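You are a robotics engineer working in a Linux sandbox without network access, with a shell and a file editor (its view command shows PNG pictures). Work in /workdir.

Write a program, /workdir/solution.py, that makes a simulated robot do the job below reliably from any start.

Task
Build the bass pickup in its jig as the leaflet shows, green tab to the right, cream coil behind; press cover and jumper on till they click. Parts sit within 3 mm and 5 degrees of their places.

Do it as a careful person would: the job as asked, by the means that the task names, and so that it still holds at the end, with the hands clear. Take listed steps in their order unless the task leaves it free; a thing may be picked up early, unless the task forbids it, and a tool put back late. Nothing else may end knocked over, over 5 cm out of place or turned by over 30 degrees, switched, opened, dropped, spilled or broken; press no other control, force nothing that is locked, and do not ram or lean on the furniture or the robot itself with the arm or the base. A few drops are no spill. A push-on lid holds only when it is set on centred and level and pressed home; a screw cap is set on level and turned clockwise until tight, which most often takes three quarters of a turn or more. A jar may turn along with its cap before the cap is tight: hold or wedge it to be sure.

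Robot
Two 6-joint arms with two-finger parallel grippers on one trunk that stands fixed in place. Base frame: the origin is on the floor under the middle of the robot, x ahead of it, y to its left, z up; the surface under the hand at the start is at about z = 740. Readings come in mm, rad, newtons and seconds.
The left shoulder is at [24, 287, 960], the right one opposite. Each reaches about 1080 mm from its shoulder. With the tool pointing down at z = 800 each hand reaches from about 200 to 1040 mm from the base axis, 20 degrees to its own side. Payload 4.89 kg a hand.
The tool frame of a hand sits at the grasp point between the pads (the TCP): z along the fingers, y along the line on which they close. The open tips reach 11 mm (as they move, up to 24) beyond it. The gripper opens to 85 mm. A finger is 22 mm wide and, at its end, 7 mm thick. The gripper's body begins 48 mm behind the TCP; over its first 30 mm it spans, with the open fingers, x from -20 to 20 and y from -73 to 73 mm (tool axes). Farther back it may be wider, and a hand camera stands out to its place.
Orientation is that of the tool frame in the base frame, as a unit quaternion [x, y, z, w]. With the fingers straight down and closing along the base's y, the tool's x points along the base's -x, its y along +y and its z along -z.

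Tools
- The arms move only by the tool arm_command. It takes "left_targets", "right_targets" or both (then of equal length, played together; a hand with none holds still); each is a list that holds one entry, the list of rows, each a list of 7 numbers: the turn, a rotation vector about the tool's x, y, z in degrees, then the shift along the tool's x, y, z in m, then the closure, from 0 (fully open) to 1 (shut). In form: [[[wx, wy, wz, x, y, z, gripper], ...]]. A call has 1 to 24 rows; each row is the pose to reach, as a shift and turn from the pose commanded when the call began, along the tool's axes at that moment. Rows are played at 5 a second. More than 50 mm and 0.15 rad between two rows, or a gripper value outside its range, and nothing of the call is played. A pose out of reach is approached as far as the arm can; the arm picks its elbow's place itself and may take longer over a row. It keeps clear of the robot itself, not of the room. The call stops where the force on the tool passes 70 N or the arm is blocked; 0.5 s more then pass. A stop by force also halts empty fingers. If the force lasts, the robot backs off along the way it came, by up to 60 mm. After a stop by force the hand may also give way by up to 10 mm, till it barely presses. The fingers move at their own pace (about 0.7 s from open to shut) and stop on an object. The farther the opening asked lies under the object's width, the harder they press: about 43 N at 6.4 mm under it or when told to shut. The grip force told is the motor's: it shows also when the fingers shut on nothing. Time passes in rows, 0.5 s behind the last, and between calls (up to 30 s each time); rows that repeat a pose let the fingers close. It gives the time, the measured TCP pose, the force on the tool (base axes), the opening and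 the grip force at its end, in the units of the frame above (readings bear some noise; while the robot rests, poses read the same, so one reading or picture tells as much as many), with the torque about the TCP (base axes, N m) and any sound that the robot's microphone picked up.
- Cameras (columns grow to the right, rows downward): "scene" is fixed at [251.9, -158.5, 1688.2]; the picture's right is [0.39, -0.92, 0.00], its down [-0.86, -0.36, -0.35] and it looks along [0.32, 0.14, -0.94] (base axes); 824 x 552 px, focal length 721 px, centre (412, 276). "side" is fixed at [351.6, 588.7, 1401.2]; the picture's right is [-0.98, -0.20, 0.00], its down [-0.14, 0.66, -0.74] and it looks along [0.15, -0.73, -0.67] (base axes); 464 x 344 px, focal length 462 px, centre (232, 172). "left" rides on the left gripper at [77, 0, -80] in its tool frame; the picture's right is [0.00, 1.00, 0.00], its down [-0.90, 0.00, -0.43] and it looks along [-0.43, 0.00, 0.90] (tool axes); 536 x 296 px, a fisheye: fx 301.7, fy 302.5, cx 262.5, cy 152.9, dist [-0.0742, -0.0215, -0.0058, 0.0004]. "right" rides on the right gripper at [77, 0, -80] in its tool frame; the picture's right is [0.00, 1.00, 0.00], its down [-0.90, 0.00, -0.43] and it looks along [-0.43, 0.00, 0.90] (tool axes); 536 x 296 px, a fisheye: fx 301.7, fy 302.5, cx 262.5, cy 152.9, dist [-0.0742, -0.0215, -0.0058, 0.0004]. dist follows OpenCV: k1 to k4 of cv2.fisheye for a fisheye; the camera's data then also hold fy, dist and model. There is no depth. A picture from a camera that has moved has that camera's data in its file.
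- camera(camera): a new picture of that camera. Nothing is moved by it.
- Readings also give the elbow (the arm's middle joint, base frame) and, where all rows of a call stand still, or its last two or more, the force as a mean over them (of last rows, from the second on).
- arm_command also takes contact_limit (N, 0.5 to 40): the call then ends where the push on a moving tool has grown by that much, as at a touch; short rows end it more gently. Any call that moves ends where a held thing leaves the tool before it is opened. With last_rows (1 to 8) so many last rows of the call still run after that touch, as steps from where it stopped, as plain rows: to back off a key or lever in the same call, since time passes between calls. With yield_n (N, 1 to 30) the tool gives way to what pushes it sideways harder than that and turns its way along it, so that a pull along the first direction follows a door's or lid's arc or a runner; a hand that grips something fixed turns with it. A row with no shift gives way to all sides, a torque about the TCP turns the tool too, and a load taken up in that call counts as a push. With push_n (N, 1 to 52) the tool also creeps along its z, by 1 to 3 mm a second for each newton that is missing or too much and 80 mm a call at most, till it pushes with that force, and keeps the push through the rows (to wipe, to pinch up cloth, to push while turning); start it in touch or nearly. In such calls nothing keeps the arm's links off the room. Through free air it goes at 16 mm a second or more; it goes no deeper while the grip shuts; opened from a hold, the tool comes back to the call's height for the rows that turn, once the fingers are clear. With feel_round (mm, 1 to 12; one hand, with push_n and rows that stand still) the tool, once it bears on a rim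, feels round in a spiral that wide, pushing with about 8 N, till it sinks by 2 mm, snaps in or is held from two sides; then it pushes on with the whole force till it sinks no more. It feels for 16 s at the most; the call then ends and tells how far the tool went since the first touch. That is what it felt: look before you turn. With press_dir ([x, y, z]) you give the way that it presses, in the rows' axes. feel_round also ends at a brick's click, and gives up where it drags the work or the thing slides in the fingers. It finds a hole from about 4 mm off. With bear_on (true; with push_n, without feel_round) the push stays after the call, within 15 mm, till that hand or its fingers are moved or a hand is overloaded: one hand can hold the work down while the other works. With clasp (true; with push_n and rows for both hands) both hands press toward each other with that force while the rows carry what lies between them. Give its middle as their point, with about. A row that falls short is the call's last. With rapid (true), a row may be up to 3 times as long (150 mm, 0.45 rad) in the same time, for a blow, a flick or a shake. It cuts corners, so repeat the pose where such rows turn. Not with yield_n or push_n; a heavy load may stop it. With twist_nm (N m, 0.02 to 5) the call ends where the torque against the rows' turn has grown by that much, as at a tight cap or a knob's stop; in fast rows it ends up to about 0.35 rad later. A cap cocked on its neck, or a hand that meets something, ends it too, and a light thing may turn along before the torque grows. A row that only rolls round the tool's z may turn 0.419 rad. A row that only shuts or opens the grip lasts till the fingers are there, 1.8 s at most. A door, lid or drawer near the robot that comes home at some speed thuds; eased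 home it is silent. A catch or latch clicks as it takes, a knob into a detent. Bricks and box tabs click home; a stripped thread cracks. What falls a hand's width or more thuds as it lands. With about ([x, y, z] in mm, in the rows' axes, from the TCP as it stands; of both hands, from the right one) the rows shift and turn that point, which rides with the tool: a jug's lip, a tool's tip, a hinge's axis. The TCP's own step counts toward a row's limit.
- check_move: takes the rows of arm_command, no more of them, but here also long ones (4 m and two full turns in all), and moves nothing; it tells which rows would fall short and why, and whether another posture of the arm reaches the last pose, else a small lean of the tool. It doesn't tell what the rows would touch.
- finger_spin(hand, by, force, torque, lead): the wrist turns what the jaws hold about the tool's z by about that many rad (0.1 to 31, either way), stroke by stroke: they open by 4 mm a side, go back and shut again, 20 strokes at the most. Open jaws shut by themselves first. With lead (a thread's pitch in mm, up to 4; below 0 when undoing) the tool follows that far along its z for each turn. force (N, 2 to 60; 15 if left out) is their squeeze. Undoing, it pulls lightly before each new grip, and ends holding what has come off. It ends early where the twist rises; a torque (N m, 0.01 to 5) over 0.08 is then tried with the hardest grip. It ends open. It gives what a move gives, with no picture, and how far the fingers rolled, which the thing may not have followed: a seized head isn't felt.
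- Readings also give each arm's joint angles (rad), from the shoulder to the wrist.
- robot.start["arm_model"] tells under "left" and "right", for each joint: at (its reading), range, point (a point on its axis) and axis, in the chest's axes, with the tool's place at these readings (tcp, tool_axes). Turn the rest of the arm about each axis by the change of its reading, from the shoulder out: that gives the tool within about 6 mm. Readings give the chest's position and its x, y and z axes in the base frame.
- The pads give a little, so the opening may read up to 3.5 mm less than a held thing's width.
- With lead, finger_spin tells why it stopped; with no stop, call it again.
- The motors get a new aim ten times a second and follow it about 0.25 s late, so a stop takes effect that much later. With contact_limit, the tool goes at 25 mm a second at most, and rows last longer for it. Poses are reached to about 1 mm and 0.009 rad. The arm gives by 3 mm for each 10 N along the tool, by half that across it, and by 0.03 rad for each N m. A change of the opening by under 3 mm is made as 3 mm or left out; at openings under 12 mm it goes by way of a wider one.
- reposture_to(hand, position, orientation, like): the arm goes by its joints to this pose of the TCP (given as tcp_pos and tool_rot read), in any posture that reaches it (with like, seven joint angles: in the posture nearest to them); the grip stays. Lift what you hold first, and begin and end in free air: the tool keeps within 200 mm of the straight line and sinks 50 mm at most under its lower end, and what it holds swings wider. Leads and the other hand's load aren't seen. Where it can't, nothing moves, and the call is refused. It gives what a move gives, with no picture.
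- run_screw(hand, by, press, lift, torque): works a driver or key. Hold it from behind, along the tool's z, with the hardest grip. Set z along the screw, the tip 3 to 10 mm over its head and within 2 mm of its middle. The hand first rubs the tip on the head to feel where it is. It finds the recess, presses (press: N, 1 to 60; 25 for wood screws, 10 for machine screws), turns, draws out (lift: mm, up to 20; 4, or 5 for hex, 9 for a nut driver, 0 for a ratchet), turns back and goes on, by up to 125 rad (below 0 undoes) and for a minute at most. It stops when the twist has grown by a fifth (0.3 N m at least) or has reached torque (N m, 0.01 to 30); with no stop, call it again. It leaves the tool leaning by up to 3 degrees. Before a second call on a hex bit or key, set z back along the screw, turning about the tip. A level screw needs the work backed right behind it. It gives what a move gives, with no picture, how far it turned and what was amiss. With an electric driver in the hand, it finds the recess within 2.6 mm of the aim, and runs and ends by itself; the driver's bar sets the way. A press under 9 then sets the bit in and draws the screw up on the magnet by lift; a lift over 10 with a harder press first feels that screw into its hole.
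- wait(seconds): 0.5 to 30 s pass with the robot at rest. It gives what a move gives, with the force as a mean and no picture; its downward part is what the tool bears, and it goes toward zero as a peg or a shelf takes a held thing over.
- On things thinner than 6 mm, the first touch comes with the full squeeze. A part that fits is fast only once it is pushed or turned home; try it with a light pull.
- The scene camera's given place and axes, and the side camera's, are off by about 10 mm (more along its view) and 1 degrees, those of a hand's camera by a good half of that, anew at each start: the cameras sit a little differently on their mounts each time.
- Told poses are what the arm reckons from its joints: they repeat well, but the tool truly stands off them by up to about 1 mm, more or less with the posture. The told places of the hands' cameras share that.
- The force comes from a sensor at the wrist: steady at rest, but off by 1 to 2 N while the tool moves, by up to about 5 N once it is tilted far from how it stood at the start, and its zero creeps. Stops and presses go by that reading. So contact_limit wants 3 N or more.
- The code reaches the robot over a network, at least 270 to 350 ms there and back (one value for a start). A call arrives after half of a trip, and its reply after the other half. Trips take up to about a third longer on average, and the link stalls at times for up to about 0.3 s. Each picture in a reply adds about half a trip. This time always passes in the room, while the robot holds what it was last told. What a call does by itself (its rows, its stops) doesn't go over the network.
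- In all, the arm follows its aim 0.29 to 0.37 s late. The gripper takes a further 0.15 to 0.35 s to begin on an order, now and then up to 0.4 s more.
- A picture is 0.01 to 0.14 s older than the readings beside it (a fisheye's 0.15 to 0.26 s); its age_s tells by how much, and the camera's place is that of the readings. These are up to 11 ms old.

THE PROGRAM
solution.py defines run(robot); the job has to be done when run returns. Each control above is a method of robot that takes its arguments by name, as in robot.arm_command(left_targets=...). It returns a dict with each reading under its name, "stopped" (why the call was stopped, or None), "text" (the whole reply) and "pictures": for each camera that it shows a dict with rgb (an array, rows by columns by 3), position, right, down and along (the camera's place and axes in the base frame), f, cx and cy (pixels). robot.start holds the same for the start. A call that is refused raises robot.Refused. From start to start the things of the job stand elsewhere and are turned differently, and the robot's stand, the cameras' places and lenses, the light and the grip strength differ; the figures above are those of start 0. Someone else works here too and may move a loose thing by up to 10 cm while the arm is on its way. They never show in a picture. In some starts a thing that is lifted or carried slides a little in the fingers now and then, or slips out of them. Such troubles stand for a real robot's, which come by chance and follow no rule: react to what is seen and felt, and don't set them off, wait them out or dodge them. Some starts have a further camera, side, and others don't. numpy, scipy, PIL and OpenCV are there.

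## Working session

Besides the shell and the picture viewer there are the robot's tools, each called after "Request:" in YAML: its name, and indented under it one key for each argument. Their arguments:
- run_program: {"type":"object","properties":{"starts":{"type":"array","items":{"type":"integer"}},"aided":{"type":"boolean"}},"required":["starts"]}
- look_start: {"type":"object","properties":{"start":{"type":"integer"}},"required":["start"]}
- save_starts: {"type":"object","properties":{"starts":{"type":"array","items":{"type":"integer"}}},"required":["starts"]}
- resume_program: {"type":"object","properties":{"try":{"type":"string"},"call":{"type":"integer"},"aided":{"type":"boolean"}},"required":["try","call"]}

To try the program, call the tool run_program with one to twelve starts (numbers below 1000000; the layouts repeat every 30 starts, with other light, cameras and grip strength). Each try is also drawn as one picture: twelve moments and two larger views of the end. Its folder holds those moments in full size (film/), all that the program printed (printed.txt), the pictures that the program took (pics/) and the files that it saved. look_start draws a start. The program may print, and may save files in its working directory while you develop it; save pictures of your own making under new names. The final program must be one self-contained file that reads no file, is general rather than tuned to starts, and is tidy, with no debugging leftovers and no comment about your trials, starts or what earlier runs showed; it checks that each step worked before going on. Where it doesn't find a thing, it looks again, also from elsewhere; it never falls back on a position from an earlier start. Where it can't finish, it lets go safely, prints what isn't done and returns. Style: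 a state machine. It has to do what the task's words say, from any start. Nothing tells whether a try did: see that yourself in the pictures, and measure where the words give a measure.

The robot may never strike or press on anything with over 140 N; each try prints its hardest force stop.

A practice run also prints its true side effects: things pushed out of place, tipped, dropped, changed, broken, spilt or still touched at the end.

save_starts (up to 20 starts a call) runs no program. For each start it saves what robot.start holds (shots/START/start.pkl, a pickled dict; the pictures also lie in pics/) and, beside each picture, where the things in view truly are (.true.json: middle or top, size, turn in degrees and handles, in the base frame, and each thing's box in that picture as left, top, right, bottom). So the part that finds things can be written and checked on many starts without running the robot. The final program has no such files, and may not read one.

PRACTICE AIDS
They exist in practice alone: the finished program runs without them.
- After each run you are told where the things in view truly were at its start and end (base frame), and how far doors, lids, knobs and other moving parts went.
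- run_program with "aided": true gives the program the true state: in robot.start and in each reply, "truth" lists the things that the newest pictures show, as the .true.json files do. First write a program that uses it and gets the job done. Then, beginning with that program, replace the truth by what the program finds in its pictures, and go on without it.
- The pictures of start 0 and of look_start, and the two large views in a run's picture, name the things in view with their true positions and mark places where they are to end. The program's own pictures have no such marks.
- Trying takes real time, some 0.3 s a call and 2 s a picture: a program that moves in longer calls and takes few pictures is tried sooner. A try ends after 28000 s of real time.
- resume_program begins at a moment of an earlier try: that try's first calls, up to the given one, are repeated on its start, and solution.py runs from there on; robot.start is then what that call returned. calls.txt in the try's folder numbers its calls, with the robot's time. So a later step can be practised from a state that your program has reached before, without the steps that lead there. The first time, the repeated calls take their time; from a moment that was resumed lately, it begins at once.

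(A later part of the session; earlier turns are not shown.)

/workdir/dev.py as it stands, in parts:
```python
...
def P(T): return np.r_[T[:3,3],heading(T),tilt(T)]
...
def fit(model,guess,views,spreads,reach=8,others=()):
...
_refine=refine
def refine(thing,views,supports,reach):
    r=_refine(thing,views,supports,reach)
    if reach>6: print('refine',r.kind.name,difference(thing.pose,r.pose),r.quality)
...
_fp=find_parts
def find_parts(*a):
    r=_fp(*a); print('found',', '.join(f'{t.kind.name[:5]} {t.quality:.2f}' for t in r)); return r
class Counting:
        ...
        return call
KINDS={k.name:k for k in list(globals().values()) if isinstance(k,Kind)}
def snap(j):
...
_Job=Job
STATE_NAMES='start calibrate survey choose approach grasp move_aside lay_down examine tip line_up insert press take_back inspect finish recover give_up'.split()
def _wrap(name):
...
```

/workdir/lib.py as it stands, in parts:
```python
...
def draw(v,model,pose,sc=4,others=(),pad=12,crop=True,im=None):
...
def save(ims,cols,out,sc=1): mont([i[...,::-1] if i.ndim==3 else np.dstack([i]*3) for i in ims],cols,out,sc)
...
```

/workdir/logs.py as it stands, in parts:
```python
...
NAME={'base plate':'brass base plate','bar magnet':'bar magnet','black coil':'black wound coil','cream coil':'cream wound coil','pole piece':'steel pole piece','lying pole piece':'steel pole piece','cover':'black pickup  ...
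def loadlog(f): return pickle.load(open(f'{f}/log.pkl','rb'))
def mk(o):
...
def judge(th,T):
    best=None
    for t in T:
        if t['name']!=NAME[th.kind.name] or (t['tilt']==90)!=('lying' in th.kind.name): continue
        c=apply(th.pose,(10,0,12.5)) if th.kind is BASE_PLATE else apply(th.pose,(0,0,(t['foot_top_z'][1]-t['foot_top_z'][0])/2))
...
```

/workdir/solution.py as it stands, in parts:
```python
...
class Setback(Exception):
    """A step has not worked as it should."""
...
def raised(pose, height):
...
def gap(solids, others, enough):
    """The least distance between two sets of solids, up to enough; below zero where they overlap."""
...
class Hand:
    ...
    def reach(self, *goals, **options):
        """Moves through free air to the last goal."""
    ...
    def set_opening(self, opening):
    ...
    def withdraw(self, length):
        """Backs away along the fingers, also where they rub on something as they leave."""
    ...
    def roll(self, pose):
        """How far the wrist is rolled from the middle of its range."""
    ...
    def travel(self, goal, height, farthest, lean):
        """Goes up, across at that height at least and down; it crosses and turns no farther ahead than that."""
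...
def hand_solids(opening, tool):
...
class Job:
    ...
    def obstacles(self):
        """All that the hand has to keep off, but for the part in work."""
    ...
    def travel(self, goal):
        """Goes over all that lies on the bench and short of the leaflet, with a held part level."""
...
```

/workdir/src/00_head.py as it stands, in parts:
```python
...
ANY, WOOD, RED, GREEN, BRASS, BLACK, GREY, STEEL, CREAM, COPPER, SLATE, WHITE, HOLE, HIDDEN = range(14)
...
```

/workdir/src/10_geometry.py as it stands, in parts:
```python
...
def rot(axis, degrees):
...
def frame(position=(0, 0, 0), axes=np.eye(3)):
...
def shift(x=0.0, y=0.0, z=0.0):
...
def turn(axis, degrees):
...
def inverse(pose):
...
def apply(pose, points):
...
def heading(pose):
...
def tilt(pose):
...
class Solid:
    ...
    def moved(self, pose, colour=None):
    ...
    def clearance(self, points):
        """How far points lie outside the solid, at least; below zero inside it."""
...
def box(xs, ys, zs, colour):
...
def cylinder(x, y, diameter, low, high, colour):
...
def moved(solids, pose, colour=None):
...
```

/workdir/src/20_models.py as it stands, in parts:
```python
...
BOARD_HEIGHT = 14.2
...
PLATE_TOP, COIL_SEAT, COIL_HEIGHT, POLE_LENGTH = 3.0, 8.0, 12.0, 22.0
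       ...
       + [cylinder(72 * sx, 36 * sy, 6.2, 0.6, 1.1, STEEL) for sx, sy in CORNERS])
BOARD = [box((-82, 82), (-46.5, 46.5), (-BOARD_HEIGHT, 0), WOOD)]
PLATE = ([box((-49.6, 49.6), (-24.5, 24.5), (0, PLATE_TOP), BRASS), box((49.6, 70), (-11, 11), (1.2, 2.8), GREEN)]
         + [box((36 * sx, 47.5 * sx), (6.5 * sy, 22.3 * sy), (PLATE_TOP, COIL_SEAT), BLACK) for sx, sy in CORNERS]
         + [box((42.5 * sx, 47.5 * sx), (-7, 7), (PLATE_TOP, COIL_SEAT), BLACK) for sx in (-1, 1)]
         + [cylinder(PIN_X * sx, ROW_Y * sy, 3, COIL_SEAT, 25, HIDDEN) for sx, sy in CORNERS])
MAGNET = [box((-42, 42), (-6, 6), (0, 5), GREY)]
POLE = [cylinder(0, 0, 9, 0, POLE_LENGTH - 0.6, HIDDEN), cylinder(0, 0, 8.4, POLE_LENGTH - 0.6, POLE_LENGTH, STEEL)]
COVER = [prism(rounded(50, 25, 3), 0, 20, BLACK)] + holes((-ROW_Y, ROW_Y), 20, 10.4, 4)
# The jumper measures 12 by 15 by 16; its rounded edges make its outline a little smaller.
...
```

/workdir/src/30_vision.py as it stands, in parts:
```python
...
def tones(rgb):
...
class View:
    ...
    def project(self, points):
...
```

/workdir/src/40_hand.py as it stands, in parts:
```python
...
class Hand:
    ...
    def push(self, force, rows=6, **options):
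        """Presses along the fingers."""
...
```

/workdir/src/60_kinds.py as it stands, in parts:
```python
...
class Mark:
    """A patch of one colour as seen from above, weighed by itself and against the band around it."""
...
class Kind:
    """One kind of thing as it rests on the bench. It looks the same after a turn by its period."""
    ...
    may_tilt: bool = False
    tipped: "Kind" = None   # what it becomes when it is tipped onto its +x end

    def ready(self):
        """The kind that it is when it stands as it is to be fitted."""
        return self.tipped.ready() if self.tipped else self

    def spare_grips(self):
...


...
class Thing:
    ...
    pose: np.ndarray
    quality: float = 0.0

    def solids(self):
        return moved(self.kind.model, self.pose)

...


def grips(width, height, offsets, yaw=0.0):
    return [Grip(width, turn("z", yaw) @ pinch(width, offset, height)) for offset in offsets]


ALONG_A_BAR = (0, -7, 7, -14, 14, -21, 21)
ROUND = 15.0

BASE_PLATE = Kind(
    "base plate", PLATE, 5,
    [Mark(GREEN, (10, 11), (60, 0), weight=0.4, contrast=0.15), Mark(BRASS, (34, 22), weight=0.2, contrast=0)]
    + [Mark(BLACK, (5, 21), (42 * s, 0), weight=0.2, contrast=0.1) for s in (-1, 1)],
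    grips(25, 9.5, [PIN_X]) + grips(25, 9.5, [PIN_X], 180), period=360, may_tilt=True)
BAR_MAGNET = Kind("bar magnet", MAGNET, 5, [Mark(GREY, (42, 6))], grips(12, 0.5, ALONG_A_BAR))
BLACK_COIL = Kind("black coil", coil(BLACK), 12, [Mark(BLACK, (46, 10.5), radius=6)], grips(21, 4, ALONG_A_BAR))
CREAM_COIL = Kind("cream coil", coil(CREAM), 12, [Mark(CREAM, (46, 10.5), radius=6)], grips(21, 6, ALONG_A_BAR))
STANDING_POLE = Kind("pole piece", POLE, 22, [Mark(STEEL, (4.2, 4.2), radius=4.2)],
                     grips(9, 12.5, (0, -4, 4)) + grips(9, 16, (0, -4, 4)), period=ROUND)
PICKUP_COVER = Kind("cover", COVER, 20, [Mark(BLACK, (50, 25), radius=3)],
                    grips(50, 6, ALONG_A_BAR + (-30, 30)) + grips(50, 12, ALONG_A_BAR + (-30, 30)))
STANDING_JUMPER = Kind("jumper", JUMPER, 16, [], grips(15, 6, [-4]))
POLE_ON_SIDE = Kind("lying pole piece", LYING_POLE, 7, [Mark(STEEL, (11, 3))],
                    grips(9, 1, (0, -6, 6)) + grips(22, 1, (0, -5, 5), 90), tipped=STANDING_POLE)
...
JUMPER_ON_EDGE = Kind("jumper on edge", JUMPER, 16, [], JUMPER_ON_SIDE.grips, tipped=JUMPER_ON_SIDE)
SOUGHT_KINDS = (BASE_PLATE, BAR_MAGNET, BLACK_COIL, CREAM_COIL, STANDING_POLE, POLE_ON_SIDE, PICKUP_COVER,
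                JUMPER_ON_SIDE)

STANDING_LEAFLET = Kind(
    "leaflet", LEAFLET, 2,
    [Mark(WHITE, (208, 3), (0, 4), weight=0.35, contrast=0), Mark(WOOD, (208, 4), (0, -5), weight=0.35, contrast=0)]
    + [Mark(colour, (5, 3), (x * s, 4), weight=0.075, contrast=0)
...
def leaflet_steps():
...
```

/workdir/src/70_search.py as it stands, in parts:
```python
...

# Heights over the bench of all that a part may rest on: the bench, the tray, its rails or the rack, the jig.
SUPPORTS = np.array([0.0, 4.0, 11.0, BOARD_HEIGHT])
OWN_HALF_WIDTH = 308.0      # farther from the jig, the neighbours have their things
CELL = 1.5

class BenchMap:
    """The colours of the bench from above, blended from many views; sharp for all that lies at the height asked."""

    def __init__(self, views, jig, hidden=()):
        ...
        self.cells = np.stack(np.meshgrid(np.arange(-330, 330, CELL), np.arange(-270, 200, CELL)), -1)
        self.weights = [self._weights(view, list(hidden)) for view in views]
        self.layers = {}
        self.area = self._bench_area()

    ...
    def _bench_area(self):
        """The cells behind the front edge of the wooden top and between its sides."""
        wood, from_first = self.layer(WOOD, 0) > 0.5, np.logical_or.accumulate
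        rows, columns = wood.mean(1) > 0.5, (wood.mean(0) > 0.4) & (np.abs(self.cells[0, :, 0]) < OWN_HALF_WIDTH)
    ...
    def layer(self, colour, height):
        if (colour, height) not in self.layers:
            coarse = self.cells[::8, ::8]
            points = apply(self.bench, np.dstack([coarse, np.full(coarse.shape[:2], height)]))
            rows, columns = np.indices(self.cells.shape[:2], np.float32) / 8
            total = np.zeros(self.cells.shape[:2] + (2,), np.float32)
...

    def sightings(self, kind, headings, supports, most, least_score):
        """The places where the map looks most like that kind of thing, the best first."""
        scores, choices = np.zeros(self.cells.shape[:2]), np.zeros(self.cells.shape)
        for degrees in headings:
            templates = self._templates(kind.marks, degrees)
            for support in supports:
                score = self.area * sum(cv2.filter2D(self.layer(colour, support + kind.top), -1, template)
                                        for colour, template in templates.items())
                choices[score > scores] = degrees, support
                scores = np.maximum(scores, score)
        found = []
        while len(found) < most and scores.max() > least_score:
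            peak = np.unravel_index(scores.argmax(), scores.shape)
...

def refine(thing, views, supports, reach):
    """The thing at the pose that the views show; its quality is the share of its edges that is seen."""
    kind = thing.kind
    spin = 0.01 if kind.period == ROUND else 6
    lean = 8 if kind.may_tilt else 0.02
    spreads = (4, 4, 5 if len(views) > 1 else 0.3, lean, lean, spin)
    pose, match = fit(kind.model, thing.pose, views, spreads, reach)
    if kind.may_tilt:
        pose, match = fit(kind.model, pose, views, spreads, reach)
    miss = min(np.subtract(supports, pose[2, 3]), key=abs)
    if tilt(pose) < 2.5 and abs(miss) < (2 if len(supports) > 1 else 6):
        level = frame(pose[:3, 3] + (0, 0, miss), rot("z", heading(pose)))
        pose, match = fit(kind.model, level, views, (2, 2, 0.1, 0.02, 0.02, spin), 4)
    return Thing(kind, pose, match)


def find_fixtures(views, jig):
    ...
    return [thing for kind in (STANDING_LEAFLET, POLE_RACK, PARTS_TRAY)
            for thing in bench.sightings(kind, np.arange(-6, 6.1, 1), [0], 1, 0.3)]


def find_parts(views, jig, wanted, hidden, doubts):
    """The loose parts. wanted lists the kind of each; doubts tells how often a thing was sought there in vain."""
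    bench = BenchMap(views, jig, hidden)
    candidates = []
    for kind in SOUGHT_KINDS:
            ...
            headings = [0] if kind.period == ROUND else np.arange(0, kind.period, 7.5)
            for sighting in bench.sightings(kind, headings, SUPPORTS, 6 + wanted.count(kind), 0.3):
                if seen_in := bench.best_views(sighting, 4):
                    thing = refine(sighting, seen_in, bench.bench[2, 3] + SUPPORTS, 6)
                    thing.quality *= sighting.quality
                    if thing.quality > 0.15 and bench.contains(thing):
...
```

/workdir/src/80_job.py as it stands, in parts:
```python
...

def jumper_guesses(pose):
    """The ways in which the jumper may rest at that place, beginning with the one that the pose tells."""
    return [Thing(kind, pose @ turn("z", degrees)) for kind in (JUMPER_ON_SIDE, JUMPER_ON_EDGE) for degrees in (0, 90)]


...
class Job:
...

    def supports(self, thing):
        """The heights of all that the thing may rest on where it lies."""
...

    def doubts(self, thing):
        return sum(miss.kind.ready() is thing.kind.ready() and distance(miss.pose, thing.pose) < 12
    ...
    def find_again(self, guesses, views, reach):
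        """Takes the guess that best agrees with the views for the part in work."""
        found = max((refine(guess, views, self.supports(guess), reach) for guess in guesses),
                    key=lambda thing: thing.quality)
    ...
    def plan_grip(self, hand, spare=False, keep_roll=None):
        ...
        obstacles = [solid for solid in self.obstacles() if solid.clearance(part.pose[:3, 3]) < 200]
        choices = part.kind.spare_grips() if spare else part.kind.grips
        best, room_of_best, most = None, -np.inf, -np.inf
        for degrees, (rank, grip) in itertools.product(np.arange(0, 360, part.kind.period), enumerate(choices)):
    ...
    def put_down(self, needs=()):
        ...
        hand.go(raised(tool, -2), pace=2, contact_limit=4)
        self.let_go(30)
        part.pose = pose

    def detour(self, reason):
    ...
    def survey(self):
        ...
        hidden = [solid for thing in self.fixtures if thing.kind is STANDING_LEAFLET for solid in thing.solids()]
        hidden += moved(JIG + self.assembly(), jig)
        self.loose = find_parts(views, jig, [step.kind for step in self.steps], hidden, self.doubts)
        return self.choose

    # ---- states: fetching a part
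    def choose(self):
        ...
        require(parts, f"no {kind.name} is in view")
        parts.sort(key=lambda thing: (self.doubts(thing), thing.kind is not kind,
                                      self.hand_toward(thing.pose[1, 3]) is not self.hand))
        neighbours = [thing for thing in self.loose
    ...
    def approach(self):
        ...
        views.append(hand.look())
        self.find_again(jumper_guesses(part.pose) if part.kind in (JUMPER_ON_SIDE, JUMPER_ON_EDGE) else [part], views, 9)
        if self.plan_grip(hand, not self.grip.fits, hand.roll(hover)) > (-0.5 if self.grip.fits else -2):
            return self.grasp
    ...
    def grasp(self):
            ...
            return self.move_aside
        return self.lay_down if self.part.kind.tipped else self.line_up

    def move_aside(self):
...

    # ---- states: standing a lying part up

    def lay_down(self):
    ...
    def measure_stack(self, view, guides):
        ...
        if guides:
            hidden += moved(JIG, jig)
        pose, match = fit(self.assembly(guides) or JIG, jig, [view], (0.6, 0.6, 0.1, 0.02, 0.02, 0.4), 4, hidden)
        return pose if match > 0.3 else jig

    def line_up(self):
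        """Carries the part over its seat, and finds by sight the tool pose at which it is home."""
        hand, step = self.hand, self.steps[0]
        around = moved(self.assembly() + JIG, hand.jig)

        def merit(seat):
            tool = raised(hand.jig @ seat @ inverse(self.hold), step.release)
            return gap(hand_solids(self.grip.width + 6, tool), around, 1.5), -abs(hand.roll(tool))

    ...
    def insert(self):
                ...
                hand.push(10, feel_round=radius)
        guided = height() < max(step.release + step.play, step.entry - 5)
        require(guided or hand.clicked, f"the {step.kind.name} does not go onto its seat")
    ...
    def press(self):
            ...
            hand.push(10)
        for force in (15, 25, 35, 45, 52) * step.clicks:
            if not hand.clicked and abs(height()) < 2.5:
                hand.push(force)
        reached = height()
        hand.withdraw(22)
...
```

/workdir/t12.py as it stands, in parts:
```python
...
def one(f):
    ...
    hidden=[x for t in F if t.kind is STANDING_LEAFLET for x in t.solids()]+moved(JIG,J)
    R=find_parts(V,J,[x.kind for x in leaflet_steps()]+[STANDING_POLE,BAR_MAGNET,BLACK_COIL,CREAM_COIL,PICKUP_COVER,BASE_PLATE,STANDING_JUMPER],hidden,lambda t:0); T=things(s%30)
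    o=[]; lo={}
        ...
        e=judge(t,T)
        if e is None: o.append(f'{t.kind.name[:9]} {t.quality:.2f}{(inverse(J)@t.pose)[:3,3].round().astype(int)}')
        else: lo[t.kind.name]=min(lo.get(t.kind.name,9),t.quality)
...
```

```bash
cd /workdir; for f in runs/01[035689]_*; do grep -H "Setback\|Detour" $f/dev.txt | head -3 | sed 's/runs.//; s/.dev.txt//' | cut -c1-110; done 2>/dev/null | grep -v "not at its place" 
```

```text
013_start16:Setback: the left hand did not get where it was sent (stopped in row 3 (left hand): the held thing
013_start16:Setback: no cover is in view
013_start16:Setback: no cover is in view
013_start3:Setback: the bar magnet does not go home
013_start3:Setback: the fingers did not get the cream coil
013_start3:Setback: the pole piece has shifted in the fingers
015_start11:Setback: the left hand did not get where it was sent (stopped in row 2 (left hand): the arm was bl
015_start11:Setback: there is no room to grip the cover
015_start11:Setback: there is no room to grip the cover
015_start25:Setback: there is no room to grip the pole piece
015_start25:Setback: there is no room to grip the pole piece
015_start25:Setback: there is no room to grip the pole piece
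015_start26:Setback: the fingers did not get the lying pole piece
015_start26:Setback: the cover does not go onto its seat
015_start3:Setback: the lying jumper is no longer at its place
015_start3:Setback: the fingers met something on their way to the lying jumper
016_start0:Setback: the bar magnet is no longer at its place
016_start0:Setback: the bar magnet is no longer at its place
016_start1:Setback: the cover has slid in the fingers
016_start10:Setback: there is no room to grip the base plate
016_start10:Setback: there is no room to grip the base plate
016_start10:Setback: there is no room to grip the base plate
016_start13:Setback: the fingers did not get the bar magnet
016_start13:Setback: the fingers did not get the bar magnet
016_start13:Setback: the fingers met something on their way to the cover
016_start17:Setback: the right hand did not get where it was sent (stopped in row 4 (right hand): the held thi
016_start17:Setback: the jumper is no longer at its place
016_start4:Setback: the right hand did not get where it was sent (stopped in row 5 (right hand): the held thin
016_start4:Setback: there is no room to grip the jumper
016_start4:Setback: there is no room to grip the jumper
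016_start6:Setback: the fingers did not get the black coil
016_start6:Setback: the pole piece does not go onto its seat
016_start8:Setback: the fingers did not get the jumper
018_start10:Setback: the right hand did not get where it was sent (stopped in row 5 (right hand): the held thi
018_start10:Setback: no black coil is in view
018_start10:Setback: no black coil is in view
018_start13:Setback: the bar magnet is not between the fingers
018_start13:Setback: the bar magnet is not between the fingers
018_start13:Detour there is no room to grip the jumper
018_start15:Setback: the bar magnet does not go home
018_start15:Setback: the pole piece does not go onto its seat
018_start18:Setback: the left hand did not get where it was sent (stopped in row 15 (left hand): the held thin
018_start18:Setback: the bar magnet does not go onto its seat
018_start18:Setback: no bar magnet is in view
018_start20:Setback: the pole piece does not go onto its seat
018_start20:Detour there is no room to grip the pole piece
018_start20:Setback: the cover does not go onto its seat
018_start21:Setback: the black coil is not between the fingers
018_start22:Setback: the lying jumper is not between the fingers
018_start9:Setback: the bar magnet is not between the fingers
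019_start46:Setback: the jig is not in view
019_start46:Setback: the jig is not in view
019_start46:Setback: the jig is not in view
019_start53:Setback: the black coil is not between the fingers
019_start53:Setback: the pole piece does not go onto its seat
019_start55:Setback: the left hand did not get where it was sent (stopped in row 4 (left hand): the held thing
019_start55:Detour the jumper rests on a narrow face
```

```bash
cd /workdir; time python3 t12.py runs/019_* runs/018_* > v/t12_before.txt; cat v/t12_before.txt | cut -c1-230; grep -n "Setback\|survey" runs/018_start10/dev.txt | head -8; cat tl.py t16.py
```

```text
019_start30 fx3 n=14 low bar magne 0.38 |
019_start31 fx3 n=14 low bar magne 0.29 |
019_start32 fx3 n=14 low bar magne 0.40 |
019_start33 fx3 n=13 low bar magne 0.22 | cover 0.33[-216 162 -3]
019_start36 fx3 n=14 low bar magne 0.29 |
019_start42 fx3 n=14 low bar magne 0.32 |
019_start53 fx3 n=14 low bar magne 0.45 |
019_start55 fx3 n=14 low bar magne 0.37 |
019_start57 fx3 n=14 low bar magne 0.38 |
019_start58 fx3 n=14 low bar magne 0.34 |
019_start59 fx3 n=14 low bar magne 0.29 |
018_start10 fx3 n=14 low bar magne 0.42 |
018_start13 fx3 n=14 low bar magne 0.29 |
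018_start14 fx3 n=14 low bar magne 0.37 |
018_start15 fx3 n=14 low bar magne 0.38 |
018_start18 fx3 n=14 low bar magne 0.37 |
018_start20 fx3 n=14 low bar magne 0.34 | pole piec 0.17[236 142 -5]
018_start21 fx3 n=14 low bar magne 0.37 |
018_start22 fx3 n=14 low bar magne 0.31 |
018_start4 fx3 n=14 low bar magne 0.37 |
018_start5 fx3 n=14 low bar magne 0.42 |
018_start7 fx3 n=14 low bar magne 0.25 |
018_start9 fx3 n=14 low bar magne 0.28 |
18:-- survey None right call 37 t 75
74:Setback: the right hand did not get where it was sent (stopped in row 5 (right hand): the held thing left the tool; the commanded pose is now the measured one)
76:-- survey black coil right call 112 t 228
91:Setback: no black coil is in view
93:-- survey black coil left call 138 t 280
108:Setback: no black coil is in view
110:-- survey black coil right call 164 t 328
125:Setback: no black coil is in view
import json,glob,pickle
def things(s):
    out={}
    for f in glob.glob(f'shots/{s}/pics/*.true.json'):
        for t in json.load(open(f))['things']:
            out[(t['name'],tuple(t['centre']))]=t
    return list(out.values())
if __name__=='__main__':
  for s in range(30):
    T=things(s)
    print('---',s)
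    for n in ['brass base plate','bar magnet','cream wound coil','black wound coil','black pickup cover','red jumper']:
        for t in T:
            if t['name']==n: print('  ',n[:12],[int(x) for x in t['centre']],t['yaw'],t['tilt'],t['foot_top_z'],end='|')
    print()
    print('   poles',[(int(t['centre'][0]),int(t['centre'][1]),int(t['centre'][2]),t['tilt']) if t['tilt'] or t['centre'][2]!=751 else (int(t['centre'][0]),int(t['centre'][1])) for t in T if 'pole' in t['name']])
from logs import *
L=loadlog(sys.argv[1]); prev={}
for i,o in enumerate(L):
    for t in o['truth'] or []:
        if t['name']==sys.argv[2]:
            r=(tuple(t['centre']),t['yaw'],t['tilt'])
            if r!=prev: print(i,o['tags'][:2],o['kind'],r,P(o['tool']))
            prev=r
real	3m42.049s
user	7m13.855s
sys	0m1.337s
```

```bash
cd /workdir; cp -r src src_bak_019; python3 - <<'E'
def sub(p,*pairs):
    s=open(p).read()
    for a,b in pairs:
        assert s.count(a)==1,(p,a,s.count(a))
        s=s.replace(a,b)
    open(p,'w').write(s)
sub('src/20_models.py',
('''BOARD = [box((-82, 82), (-46.5, 46.5), (-BOARD_HEIGHT, 0), WOOD)]
''','''BOARD = [box((-82, 82), (-46.5, 46.5), (-BOARD_HEIGHT, 0), WOOD)]
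BENCH = [box((-350, 350), (-300, 300), (-BOARD_HEIGHT - 20, -BOARD_HEIGHT), WOOD)]
# The heights at which a part may lie that has dropped onto the assembly.
LEDGES = [box((-50, 50), (-25, 25), (0, height), ANY) for height in (3, 8, 14, 20, 25)]
'''),
('''POLE = [cylinder(0, 0, 9, 0, POLE_LENGTH - 0.6, HIDDEN), cylinder(0, 0, 8.4, POLE_LENGTH - 0.6, POLE_LENGTH, STEEL)]
''','''POLE, FREE_POLE = pole(HIDDEN), pole(ANY)
'''),
('''JIG = (''','''def pole(flank):
    """Its flank mirrors what is around. The top's outline is exact only where it does not border on the flank."""
    return [cylinder(0, 0, 9, 0, POLE_LENGTH - 0.6, flank), cylinder(0, 0, 8.4, POLE_LENGTH - 0.6, POLE_LENGTH, STEEL)]


JIG = ('''))
sub('src/60_kinds.py',
('''    tipped: "Kind" = None   # what it becomes when it is tipped onto its +x end
''','''    tipped: "Kind" = None   # what it becomes when it is tipped onto its +x end
    toppled: "Kind" = None  # what it becomes when it falls over sideways
'''),
('''        return self.tipped.ready() if self.tipped else self
''','''        return self.tipped.ready() if self.tipped else self.toppled or self
'''),
('''    quality: float = 0.0

''','''    quality: float = 0.0
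    askew: bool = False     # it lies on the assembly, at any tilt

'''),
('''SOUGHT_KINDS = (BASE_PLATE, BAR_MAGNET, BLACK_COIL, CREAM_COIL, STANDING_POLE, POLE_ON_SIDE, PICKUP_COVER,
                JUMPER_ON_SIDE)
''','''SOUGHT_KINDS = (BASE_PLATE, BAR_MAGNET, BLACK_COIL, CREAM_COIL, STANDING_POLE, POLE_ON_SIDE, PICKUP_COVER,
                JUMPER_ON_SIDE, on_its_side(BAR_MAGNET, Mark(GREY, (42, 2.5))),
                *(on_its_side(kind, Mark(COPPER, (42, 4.5))) for kind in (BLACK_COIL, CREAM_COIL)))
'''),
('''ALONG_A_BAR = (0, -7, 7, -14, 14, -21, 21)
ROUND = 15.0
''','''def on_its_side(kind, mark):
    """That kind of bar standing on a long narrow face, as it may after a fall."""
    height, thickness = kind.grips[0].width, kind.top
    return Kind(f"{kind.name} on its side", moved(kind.model, shift(0, thickness / 2, height / 2) @ turn("x", 90)),
                height - 1, [mark], grips(thickness, 0.67 * height, ALONG_A_BAR), toppled=kind)

'''),
('''def grips(width, height''','''ALONG_A_BAR = (0, -7, 7, -14, 14, -21, 21)
ROUND = 15.0


def grips(width, height'''))
s=open('src/70_search.py').read()
a=s.index("# Heights over the bench"); b=s.index("OWN_HALF_WIDTH =")
s=s[:a]+s[b:]
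open('src/70_search.py','w').write(s)
sub('src/70_search.py',
('''class BenchMap:
''','''def supports(kind, places, ground):
    """Each height of the ground's solids, and at which of the places that kind of thing may rest on it."""
    heights = {}
    for solid in ground:
        near = solid.clearance(places * (1, 1, 0) + solid.middle * (0, 0, 1)) < kind.model[0].radius
        if near.any():
            top = round(solid.rings[1][:, 2].mean(), 1)
            heights[top] = heights.get(top, False) | near
    return heights


class BenchMap:
'''),
('''        self.weights = [self._weights(view, list(hidden)) for view in views]
''','''        self.places = apply(self.bench, np.dstack([self.cells, np.zeros(self.cells.shape[:2])]))
        self.weights = [self._weights(view, list(hidden)) for view in views]
'''),
('''self.layer(WOOD, 0) > 0.5''','''self.layer(WOOD, self.bench[2, 3]) > 0.5'''),
('''            coarse = self.cells[::8, ::8]
            points = apply(self.bench, np.dstack([coarse, np.full(coarse.shape[:2], height)]))
''','''            points = self.places[::8, ::8] * (1, 1, 0) + (0, 0, height)
'''),
('''    def sightings(self, kind, headings, supports, most, least_score):''','''    def sightings(self, kind, headings, ground, most):'''),
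('''        for degrees in headings:
            templates = self._templates(kind.marks, degrees)
            for support in supports:
                score = self.area * sum(cv2.filter2D(self.layer(colour, support + kind.top), -1, template)
                                        for colour, template in templates.items())
                choices[score > scores] = degrees, support
''','''        heights = supports(kind, self.places, ground)
        for degrees in headings:
            templates = self._templates(kind.marks, degrees)
            for height, near in heights.items():
                score = self.area * near * sum(cv2.filter2D(self.layer(colour, height + kind.top), -1, template)
                                               for colour, template in templates.items())
                choices[score > scores] = degrees, height - self.bench[2, 3]
'''),
('''scores.max() > least_score''','''scores.max() > 0.3'''),
('''def refine(thing, views, supports, reach):''','''def refine(thing, views, ground, reach):'''),
('''    kind = thing.kind
    spin = 0.01 if kind.period == ROUND else 6
    lean = 8 if kind.may_tilt else 0.02
    spreads = (4, 4, 5 if len(views) > 1 else 0.3, lean, lean, spin)
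    pose, match = fit(kind.model, thing.pose, views, spreads, reach)
    if kind.may_tilt:
        pose, match = fit(kind.model, pose, views, spreads, reach)
    miss = min(np.subtract(supports, pose[2, 3]), key=abs)
    if tilt(pose) < 2.5 and abs(miss) < (2 if len(supports) > 1 else 6):
        level = frame(pose[:3, 3] + (0, 0, miss), rot("z", heading(pose)))
        pose, match = fit(kind.model, level, views, (2, 2, 0.1, 0.02, 0.02, spin), 4)
    return Thing(kind, pose, match)
''','''    kind = thing.kind
    model, spin = (FREE_POLE, 0.01) if kind is STANDING_POLE else (kind.model, 6)
    may_tilt = kind.may_tilt or thing.askew and kind.model[0].radius > 20
    lean = 8 if may_tilt else 0.02
    pose = thing.pose
    for _ in range(1 + may_tilt):
        pose, match = fit(model, pose, views, (4, 4, 5 if len(views) > 1 else 0.3, lean, lean, spin), reach)
    misses = [height - pose[2, 3] for height in supports(kind, pose[:3, 3], ground)]
    miss = min(misses, key=abs, default=np.inf)
    if tilt(pose) < 2.5 and abs(miss) < (2 if len(misses) > 1 else 6) and not thing.askew:
        level = frame(pose[:3, 3] + (0, 0, miss), rot("z", heading(pose)))
        pose, match = fit(model, level, views, (2, 2, 0.1, 0.02, 0.02, spin), 4)
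    return Thing(kind, pose, match, thing.askew)
'''),
('''np.arange(-6, 6.1, 1), [0], 1, 0.3)]''','''np.arange(-6, 6.1, 1), moved(BENCH, jig), 1)]'''),
('''def find_parts(views, jig, wanted, hidden, doubts):
    """The loose parts. wanted lists the kind of each; doubts tells how often a thing was sought there in vain."""
    bench = BenchMap(views, jig, hidden)
''','''def find_parts(bench, wanted, ground, doubts, askew=False):
    """The loose parts. wanted lists the kind of each; doubts tells how often a thing was sought there in vain."""
'''),
('''bench.sightings(kind, headings, SUPPORTS, 6 + wanted.count(kind), 0.3):''','''bench.sightings(kind, headings, ground, 6 + wanted.count(kind)):'''),
('''                    thing = refine(sighting, seen_in, bench.bench[2, 3] + SUPPORTS, 6)
''','''                    sighting.askew = askew
                    thing = refine(sighting, seen_in, ground, 6)
'''))
s=open('src/80_job.py').read()
a=s.index("    def supports(self, thing):"); b=s.index("    def doubts(self")
s=s[:a]+'''    def ground(self):
        """All that a loose part may rest on, but for the assembly."""
        return moved(BENCH + BOARD, self.hand.jig) + [
            solid for thing in self.fixtures if thing.kind is not STANDING_LEAFLET for solid in thing.solids()]

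'''+s[b:]
open('src/80_job.py','w').write(s)
sub('src/80_job.py',
("refine(guess, views, self.supports(guess), reach)","refine(guess, views, self.ground(), reach)"),
('''def jumper_guesses(pose):
    """The ways in which the jumper may rest at that place, beginning with the one that the pose tells."""
    return [Thing(kind, pose @ turn("z", degrees)) for kind in (JUMPER_ON_SIDE, JUMPER_ON_EDGE) for degrees in (0, 90)]
''','''def jumper_guesses(pose, askew=False):
    """The ways in which the jumper may rest at that place, beginning with the one that the pose tells."""
    return [Thing(kind, pose @ turn("z", degrees), askew=askew)
            for kind in (JUMPER_ON_SIDE, JUMPER_ON_EDGE) for degrees in (0, 90)]
'''),
('''        self.find_again(jumper_guesses(part.pose) if part.kind in (JUMPER_ON_SIDE, JUMPER_ON_EDGE) else [part], views, 9)
''','''        any_way_up = part.kind in (JUMPER_ON_SIDE, JUMPER_ON_EDGE)
        self.find_again(jumper_guesses(part.pose, part.askew) if any_way_up else [part], views, 9)
'''),
('''        choices = part.kind.spare_grips() if spare else part.kind.grips
''','''        choices = part.kind.spare_grips() if spare or part.askew else part.kind.grips
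'''),
('''        self.let_go(30)
        part.pose = pose
''','''        self.let_go(30)
        part.pose, part.askew = pose, False
'''),
('''        hidden += moved(JIG + self.assembly(), jig)
        self.loose = find_parts(views, jig, [step.kind for step in self.steps], hidden, self.doubts)
        return self.choose
''','''        hidden += moved(JIG, jig)
        wanted = [step.kind for step in self.steps]
        bench = BenchMap(views, jig, hidden + moved(self.assembly(), jig))
        self.loose = find_parts(bench, wanted, self.ground(), self.doubts)
        trusted = [thing.kind.ready() for thing in self.loose if thing.quality > 0.2 and not self.doubts(thing)]
        if self.built and wanted and trusted.count(wanted[0]) < wanted.count(wanted[0]):
            # The part for this step may have dropped onto the assembly.
            alike = self.assembly([step for step in self.built if step.kind is wanted[0]])
            bench = BenchMap(views, jig, hidden + moved(alike, jig))
            self.loose += find_parts(bench, wanted[:1], moved(LEDGES, jig), self.doubts, askew=True)
        return self.choose
'''),
('''        parts.sort(key=lambda thing: (self.doubts(thing), thing.kind is not kind,
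''','''        parts.sort(key=lambda thing: (self.doubts(thing), not thing.askew, thing.kind is not kind,
'''),
('''        return self.lay_down if self.part.kind.tipped else self.line_up
''','''        if self.part.kind.toppled:
            return self.topple
        return self.lay_down if self.part.kind.tipped else self.line_up
'''),
('''    # ---- states: standing a lying part up
''','''    # ---- states: turning a part right way up

    def topple(self):
        """Sets a bar that stands on its side down past its balance, so that it falls flat."""
        thickness, height = self.grip.width, self.part.kind.toppled.grips[0].width
        lean = np.degrees(np.arctan2(thickness, height)) + 10
        self.hold = self.hold @ shift(y=thickness / 2) @ turn("x", lean) @ shift(y=height / 2)
        self.part.kind = self.part.kind.toppled
        return self.move_aside
'''),
('''        guided = height() < max''','''        if step.kind is STANDING_JUMPER:
            self.push_till_click(height)    # in the grip, which keeps it from turning on its pins
        guided = height() < max'''),
('''        for force in (15, 25, 35, 45, 52) * step.clicks:
            if not hand.clicked and abs(height()) < 2.5:
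                hand.push(force)
''','''        if step.clicks:
            self.push_till_click(height)
'''),
('''    def line_up(self):''','''    def push_till_click(self, height):
        """Presses harder and harder while the hand's height over its goal shows the part to be on its catch."""
        for force in (15, 25, 35, 45, 52):
            if not self.hand.clicked and abs(height()) < 2.5:
                self.hand.push(force)

    def line_up(self):'''))
sub('dev.py',
("def refine(thing,views,supports,reach):\n    r=_refine(thing,views,supports,reach)","def refine(thing,views,ground,reach):\n    r=_refine(thing,views,ground,reach)"),
("def find_parts(*a):\n    r=_fp(*a); print('found',', '.join(f'{t.kind.name[:5]} {t.quality:.2f}' for t in r)); return r",
 "def find_parts(*a,**k):\n    r=_fp(*a,**k); print('found',', '.join(f\"{t.kind.name[:5]}{'|'*bool(t.kind.toppled)} {t.quality:.2f}\"+(f' {P(inverse(a[0].bench)@t.pose)}' if k else '') for t in r)); return r"),
("KINDS={k.name:k for k in list(globals().values()) if isinstance(k,Kind)}","KINDS={k.name:k for k in [*globals().values(),*SOUGHT_KINDS] if isinstance(k,Kind)}"),
("move_aside lay_down","move_aside topple lay_down"))
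s=open('t12.py').read()
a=s.index("    R=find_parts"); b=s.index("; T=things")
s=s[:a]+"    G=moved(BENCH+BOARD,J)+[x for t in F if t.kind is not STANDING_LEAFLET for x in t.solids()]\n    R=find_parts(BenchMap(V,J,hidden),[x.kind for x in leaflet_steps()]+[STANDING_POLE,BAR_MAGNET,BLACK_COIL,CREAM_COIL,PICKUP_COVER,BASE_PLATE,STANDING_JUMPER],G,lambda t:0)"+s[b:]
s=s.replace("Pool(4)","Pool(2)").replace("{t.kind.name[:9]} {t.quality:.2f}{(inv","{t.kind.name[:9]}{chr(124)*bool(t.kind.toppled)} {t.quality:.2f}{(inv")
open('t12.py','w').write(s)
s=open('logs.py').read().replace("if t['name']!=NAME[th.kind.name]","if t['name']!=NAME.get(th.kind.name)")
open('logs.py','w').write(s)
E
sh mk.sh; cat > t37.py <<'E'
from logs import *
f=sys.argv[1]; k=int(sys.argv[2]); L=loadlog(f); S=[o for o in L if 'survey' in o['tags']][12*k:12*k+12]
V=[mk(o) for o in S]; J=S[-1]['jig']; F=find_fixtures(V,J); steps=leaflet_steps(); n=S[0]['built']
asm=[x for s in steps[:n] for x in moved(s.kind.model,s.seat)]
hidden=[x for t in F if t.kind is STANDING_LEAFLET for x in t.solids()]+moved(JIG,J)
G=moved(BENCH+BOARD,J)+[x for t in F if t.kind is not STANDING_LEAFLET for x in t.solids()]
t0=time.time(); B=BenchMap(V,J,hidden+moved(asm,J)); want=[s.kind for s in steps[n:]]
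R=find_parts(B,want[:1]*3,G,lambda t:0); print(time.time()-t0)
B2=BenchMap(V,J,hidden+moved([x for s in steps[:n] if s.kind is want[0] for x in moved(s.kind.model,s.seat)],J))
R+=find_parts(B2,want[:1]*3,moved(LEDGES,J),lambda t:0,askew=True); print(time.time()-t0)
ims=[]
for t in R:
    print(t.kind.name,t.askew,P(t.pose),round(t.quality,2))
    for v in (B2.best_views(t,2)*2)[:2]:
        im=draw(v,t.kind.model,t.pose,3); s=min(360/im.shape[1],240/im.shape[0]); ims.append(cv2.resize(im,None,fx=s,fy=s))
print([ (t['name'],t['centre'],t['yaw'],t['tilt']) for o in S for t in o['truth'] or [] if t['name']==NAME.get(want[0].name,'red jumper')][:1])
if ims: save(ims,4,'v/a.png')
E
python3 t37.py runs/018_start10 1
```

```text
3.167588472366333
5.8070619106292725
black coil False [763.94 165.74 748.57 -87.37   0.02] 0.17
[('black wound coil', [687.0, -166.0, 751.0], -89.0, 90)]
```

View /workdir/v/a.png

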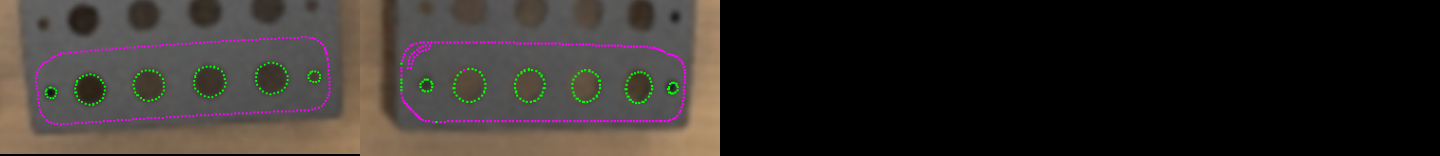

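```bash
cd /workdir; cat > t38.py <<'E'
from logs import *
L=loadlog('runs/018_start10'); S=[o for o in L if 'survey' in o['tags']][12:24]
V=[mk(o) for o in S]; J=S[-1]['jig']; B=BenchMap(V,J,[]); K=SOUGHT_KINDS[-2]
t=Thing(K,frame((687,-166,740),rot('z',-89))); ims=[]
for s in B.sightings(K,np.arange(0,180,7.5),moved(BENCH,J),3): print(P(s.pose),s.quality)
r=refine(t,B.best_views(t,4),moved(BENCH,J),6); print(P(r.pose),r.quality)
for v in B.best_views(t,4):
    im=draw(v,K.model,r.pose,3); s=min(360/im.shape[1],240/im.shape[0]); ims.append(cv2.resize(im,None,fx=s,fy=s))
    for y in (-3,0,3):
        q=v.project(apply(r.pose,[(x,y,20) for x in range(-40,41,4)])).round().astype(int); print(y,np.median(v.tones[q[:,1],q[:,0]],0),v.colours[q[:,1],q[:,0]].mean(0)[[WOOD,RED,BLACK,COPPER]])
save(ims,4,'v/a.png')
E
python3 t38.py
```

```text
[ 686.84 -170.77  740.45  -89.84    0.02] 0.3907606303691864
[ 686.76 -142.27  740.44  -89.84    0.02] 0.3226914703845978
[ 686.94 -166.86  740.38  -89.53    0.  ] 0.24830108768699344
-3 [5.05 0.43 0.44] [0.78 0.07 0.   0.13]
0 [5.05 0.45 0.49] [0.6 0.1 0.  0.3]
3 [5.05 0.4  0.4 ] [0.94 0.03 0.   0.03]
-3 [5.21 0.2  0.3 ] [0.7 0.  0.  0. ]
0 [5.23 0.23 0.34] [0.68 0.   0.   0.05]
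3 [5.2  0.25 0.33] [0.66 0.01 0.   0.04]
-3 [4.73 0.52 0.49] [0.07 0.14 0.   0.79]
0 [4.7  0.56 0.56] [0.01 0.05 0.   0.94]
3 [4.68 0.53 0.48] [0.06 0.13 0.   0.81]
-3 [4.5  0.51 0.45] [0.06 0.11 0.   0.83]
0 [4.62 0.57 0.57] [0.   0.03 0.   0.96]
3 [4.67 0.55 0.54] [0.01 0.06 0.   0.92]
```

View /workdir/v/a.png

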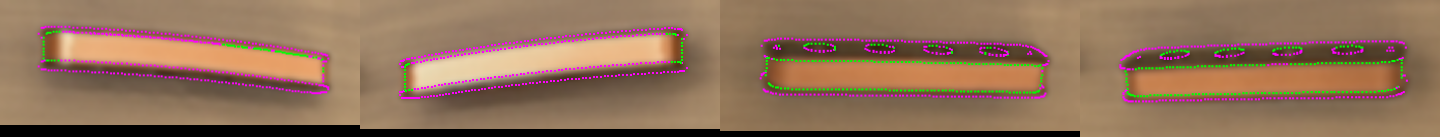

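```bash
cd /workdir; cat > drop.py <<'E'
MODE='@MODE@'
_lu=_Job.line_up; DONE=set(); RNG=[]
def line_up(self):
    hand,kind=self.hand,self.part.kind
    if not RNG: RNG.append(np.random.default_rng(int(abs(hand.jig[0,3]*1000))))
    g=RNG[0]; n=len(self.built)
    if n not in DONE and MODE=='side' and n in (1,2,3):
        DONE.add(n)
        best=None
        for _ in range(150):
            pose=hand.jig@shift(g.uniform(-150,200),g.uniform(-130,-70),-BOARD_HEIGHT+(28 if n>1 else 26))@turn('z',g.uniform(-35,35))@turn('x',72 if n>1 else 80)
            pose=max((pose,pose@turn('z',180)),key=lambda p:-abs(hand.roll(p@inverse(self.hold))))
            tool=pose@inverse(self.hold)
            if hand.sign*tool[1,3]<-60: continue
            pose=pose
            r=min(gap(hand_solids(30,tool),self.obstacles(),10),gap(moved(kind.model,raised(pose,-26)),self.obstacles(),10))
            if best is None or r>best[0]: best=r,pose
        spot=frame(best[1][:3,3])
        # hand points sideways along y, long axis along x
        for _ in range(300):
            pose=hand.jig@shift(g.uniform(-150,200),g.uniform(-150,-90),-BOARD_HEIGHT+27)@turn('z',90+g.uniform(-30,30)+180*g.integers(2))@turn('x',g.choice([-1,1])*(72 if n>1 else 78))
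            tool=pose@inverse(self.hold)
            if tool[1,2]*hand.sign>0 or hand.sign*tool[1,3]<-40 or tool[0,0]>0: continue
            r=min(gap(hand_solids(30,tool),self.obstacles(),10),gap(moved(kind.model,raised(pose,-24)),self.obstacles(),10))
            if _==0 or best[0]<=10 and len(best)==2 or r>best[0]: best=r,pose,tool
        print('drop on side',best[0],P(best[1]))
        flat=frame(best[1][:3,3],rot('z',heading(best[1])))@inverse(self.hold)
        self.travel(raised(flat,70)); hand.reach(raised(best[2],60),best[2])
        hand.set_opening(hand.opening+16); self.hold=None; hand.withdraw(40); hand.reach(raised(hand.aim,70),raised(flat,90))
        raise Setback('TEST drop '+kind.name)
    if n not in DONE and MODE=='asm' and n in (1,2,3,6,10,12,13):
        DONE.add(n); d=g.uniform(-45,45),g.uniform(-35,35),g.uniform(-60,60)
        pose=hand.jig@shift(*d[:2])@turn('z',d[2])
        tool=min((pose@turn('z',k)@inverse(self.hold) for k in (0,180)),key=lambda t:abs(hand.roll(t)))
        self.travel(raised(tool,self.bench_height+95-tool[2,3])); print('drop on assembly',np.array(d))
        hand.set_opening(hand.opening+8); hand.set_opening(0); self.home=None
        raise Setback('TEST drop '+kind.name)
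    if MODE=='side' and n>3: return None
    return _lu(self)
_Job.line_up=line_up
E
cat > mkdrop.sh <<'E'
cd /workdir && cat src/*.py dev.py > solution.py && sed "s/@MODE@/$1/" drop.py >> solution.py && python -c "import solution"
E
python3 - <<'E'
p='/workdir/drop.py'; s=open(p).read()
a=s.index("        best=None\n"); b=s.index("        # hand points")
s=s[:a]+"        best=(-99,)\n"+s[b:]
s=s.replace("if _==0 or best[0]<=10 and len(best)==2 or r>best[0]","if r>best[0]")
open(p,'w').write(s)
p='/workdir/src/60_kinds.py'; s=open(p).read()
s=s.replace("Mark(COPPER, (42, 4.5))","Mark(COPPER, (42, 4.5), weight=2)")
open(p,'w').write(s)
E
sh mkdrop.sh side
```

```text
(no output)
```

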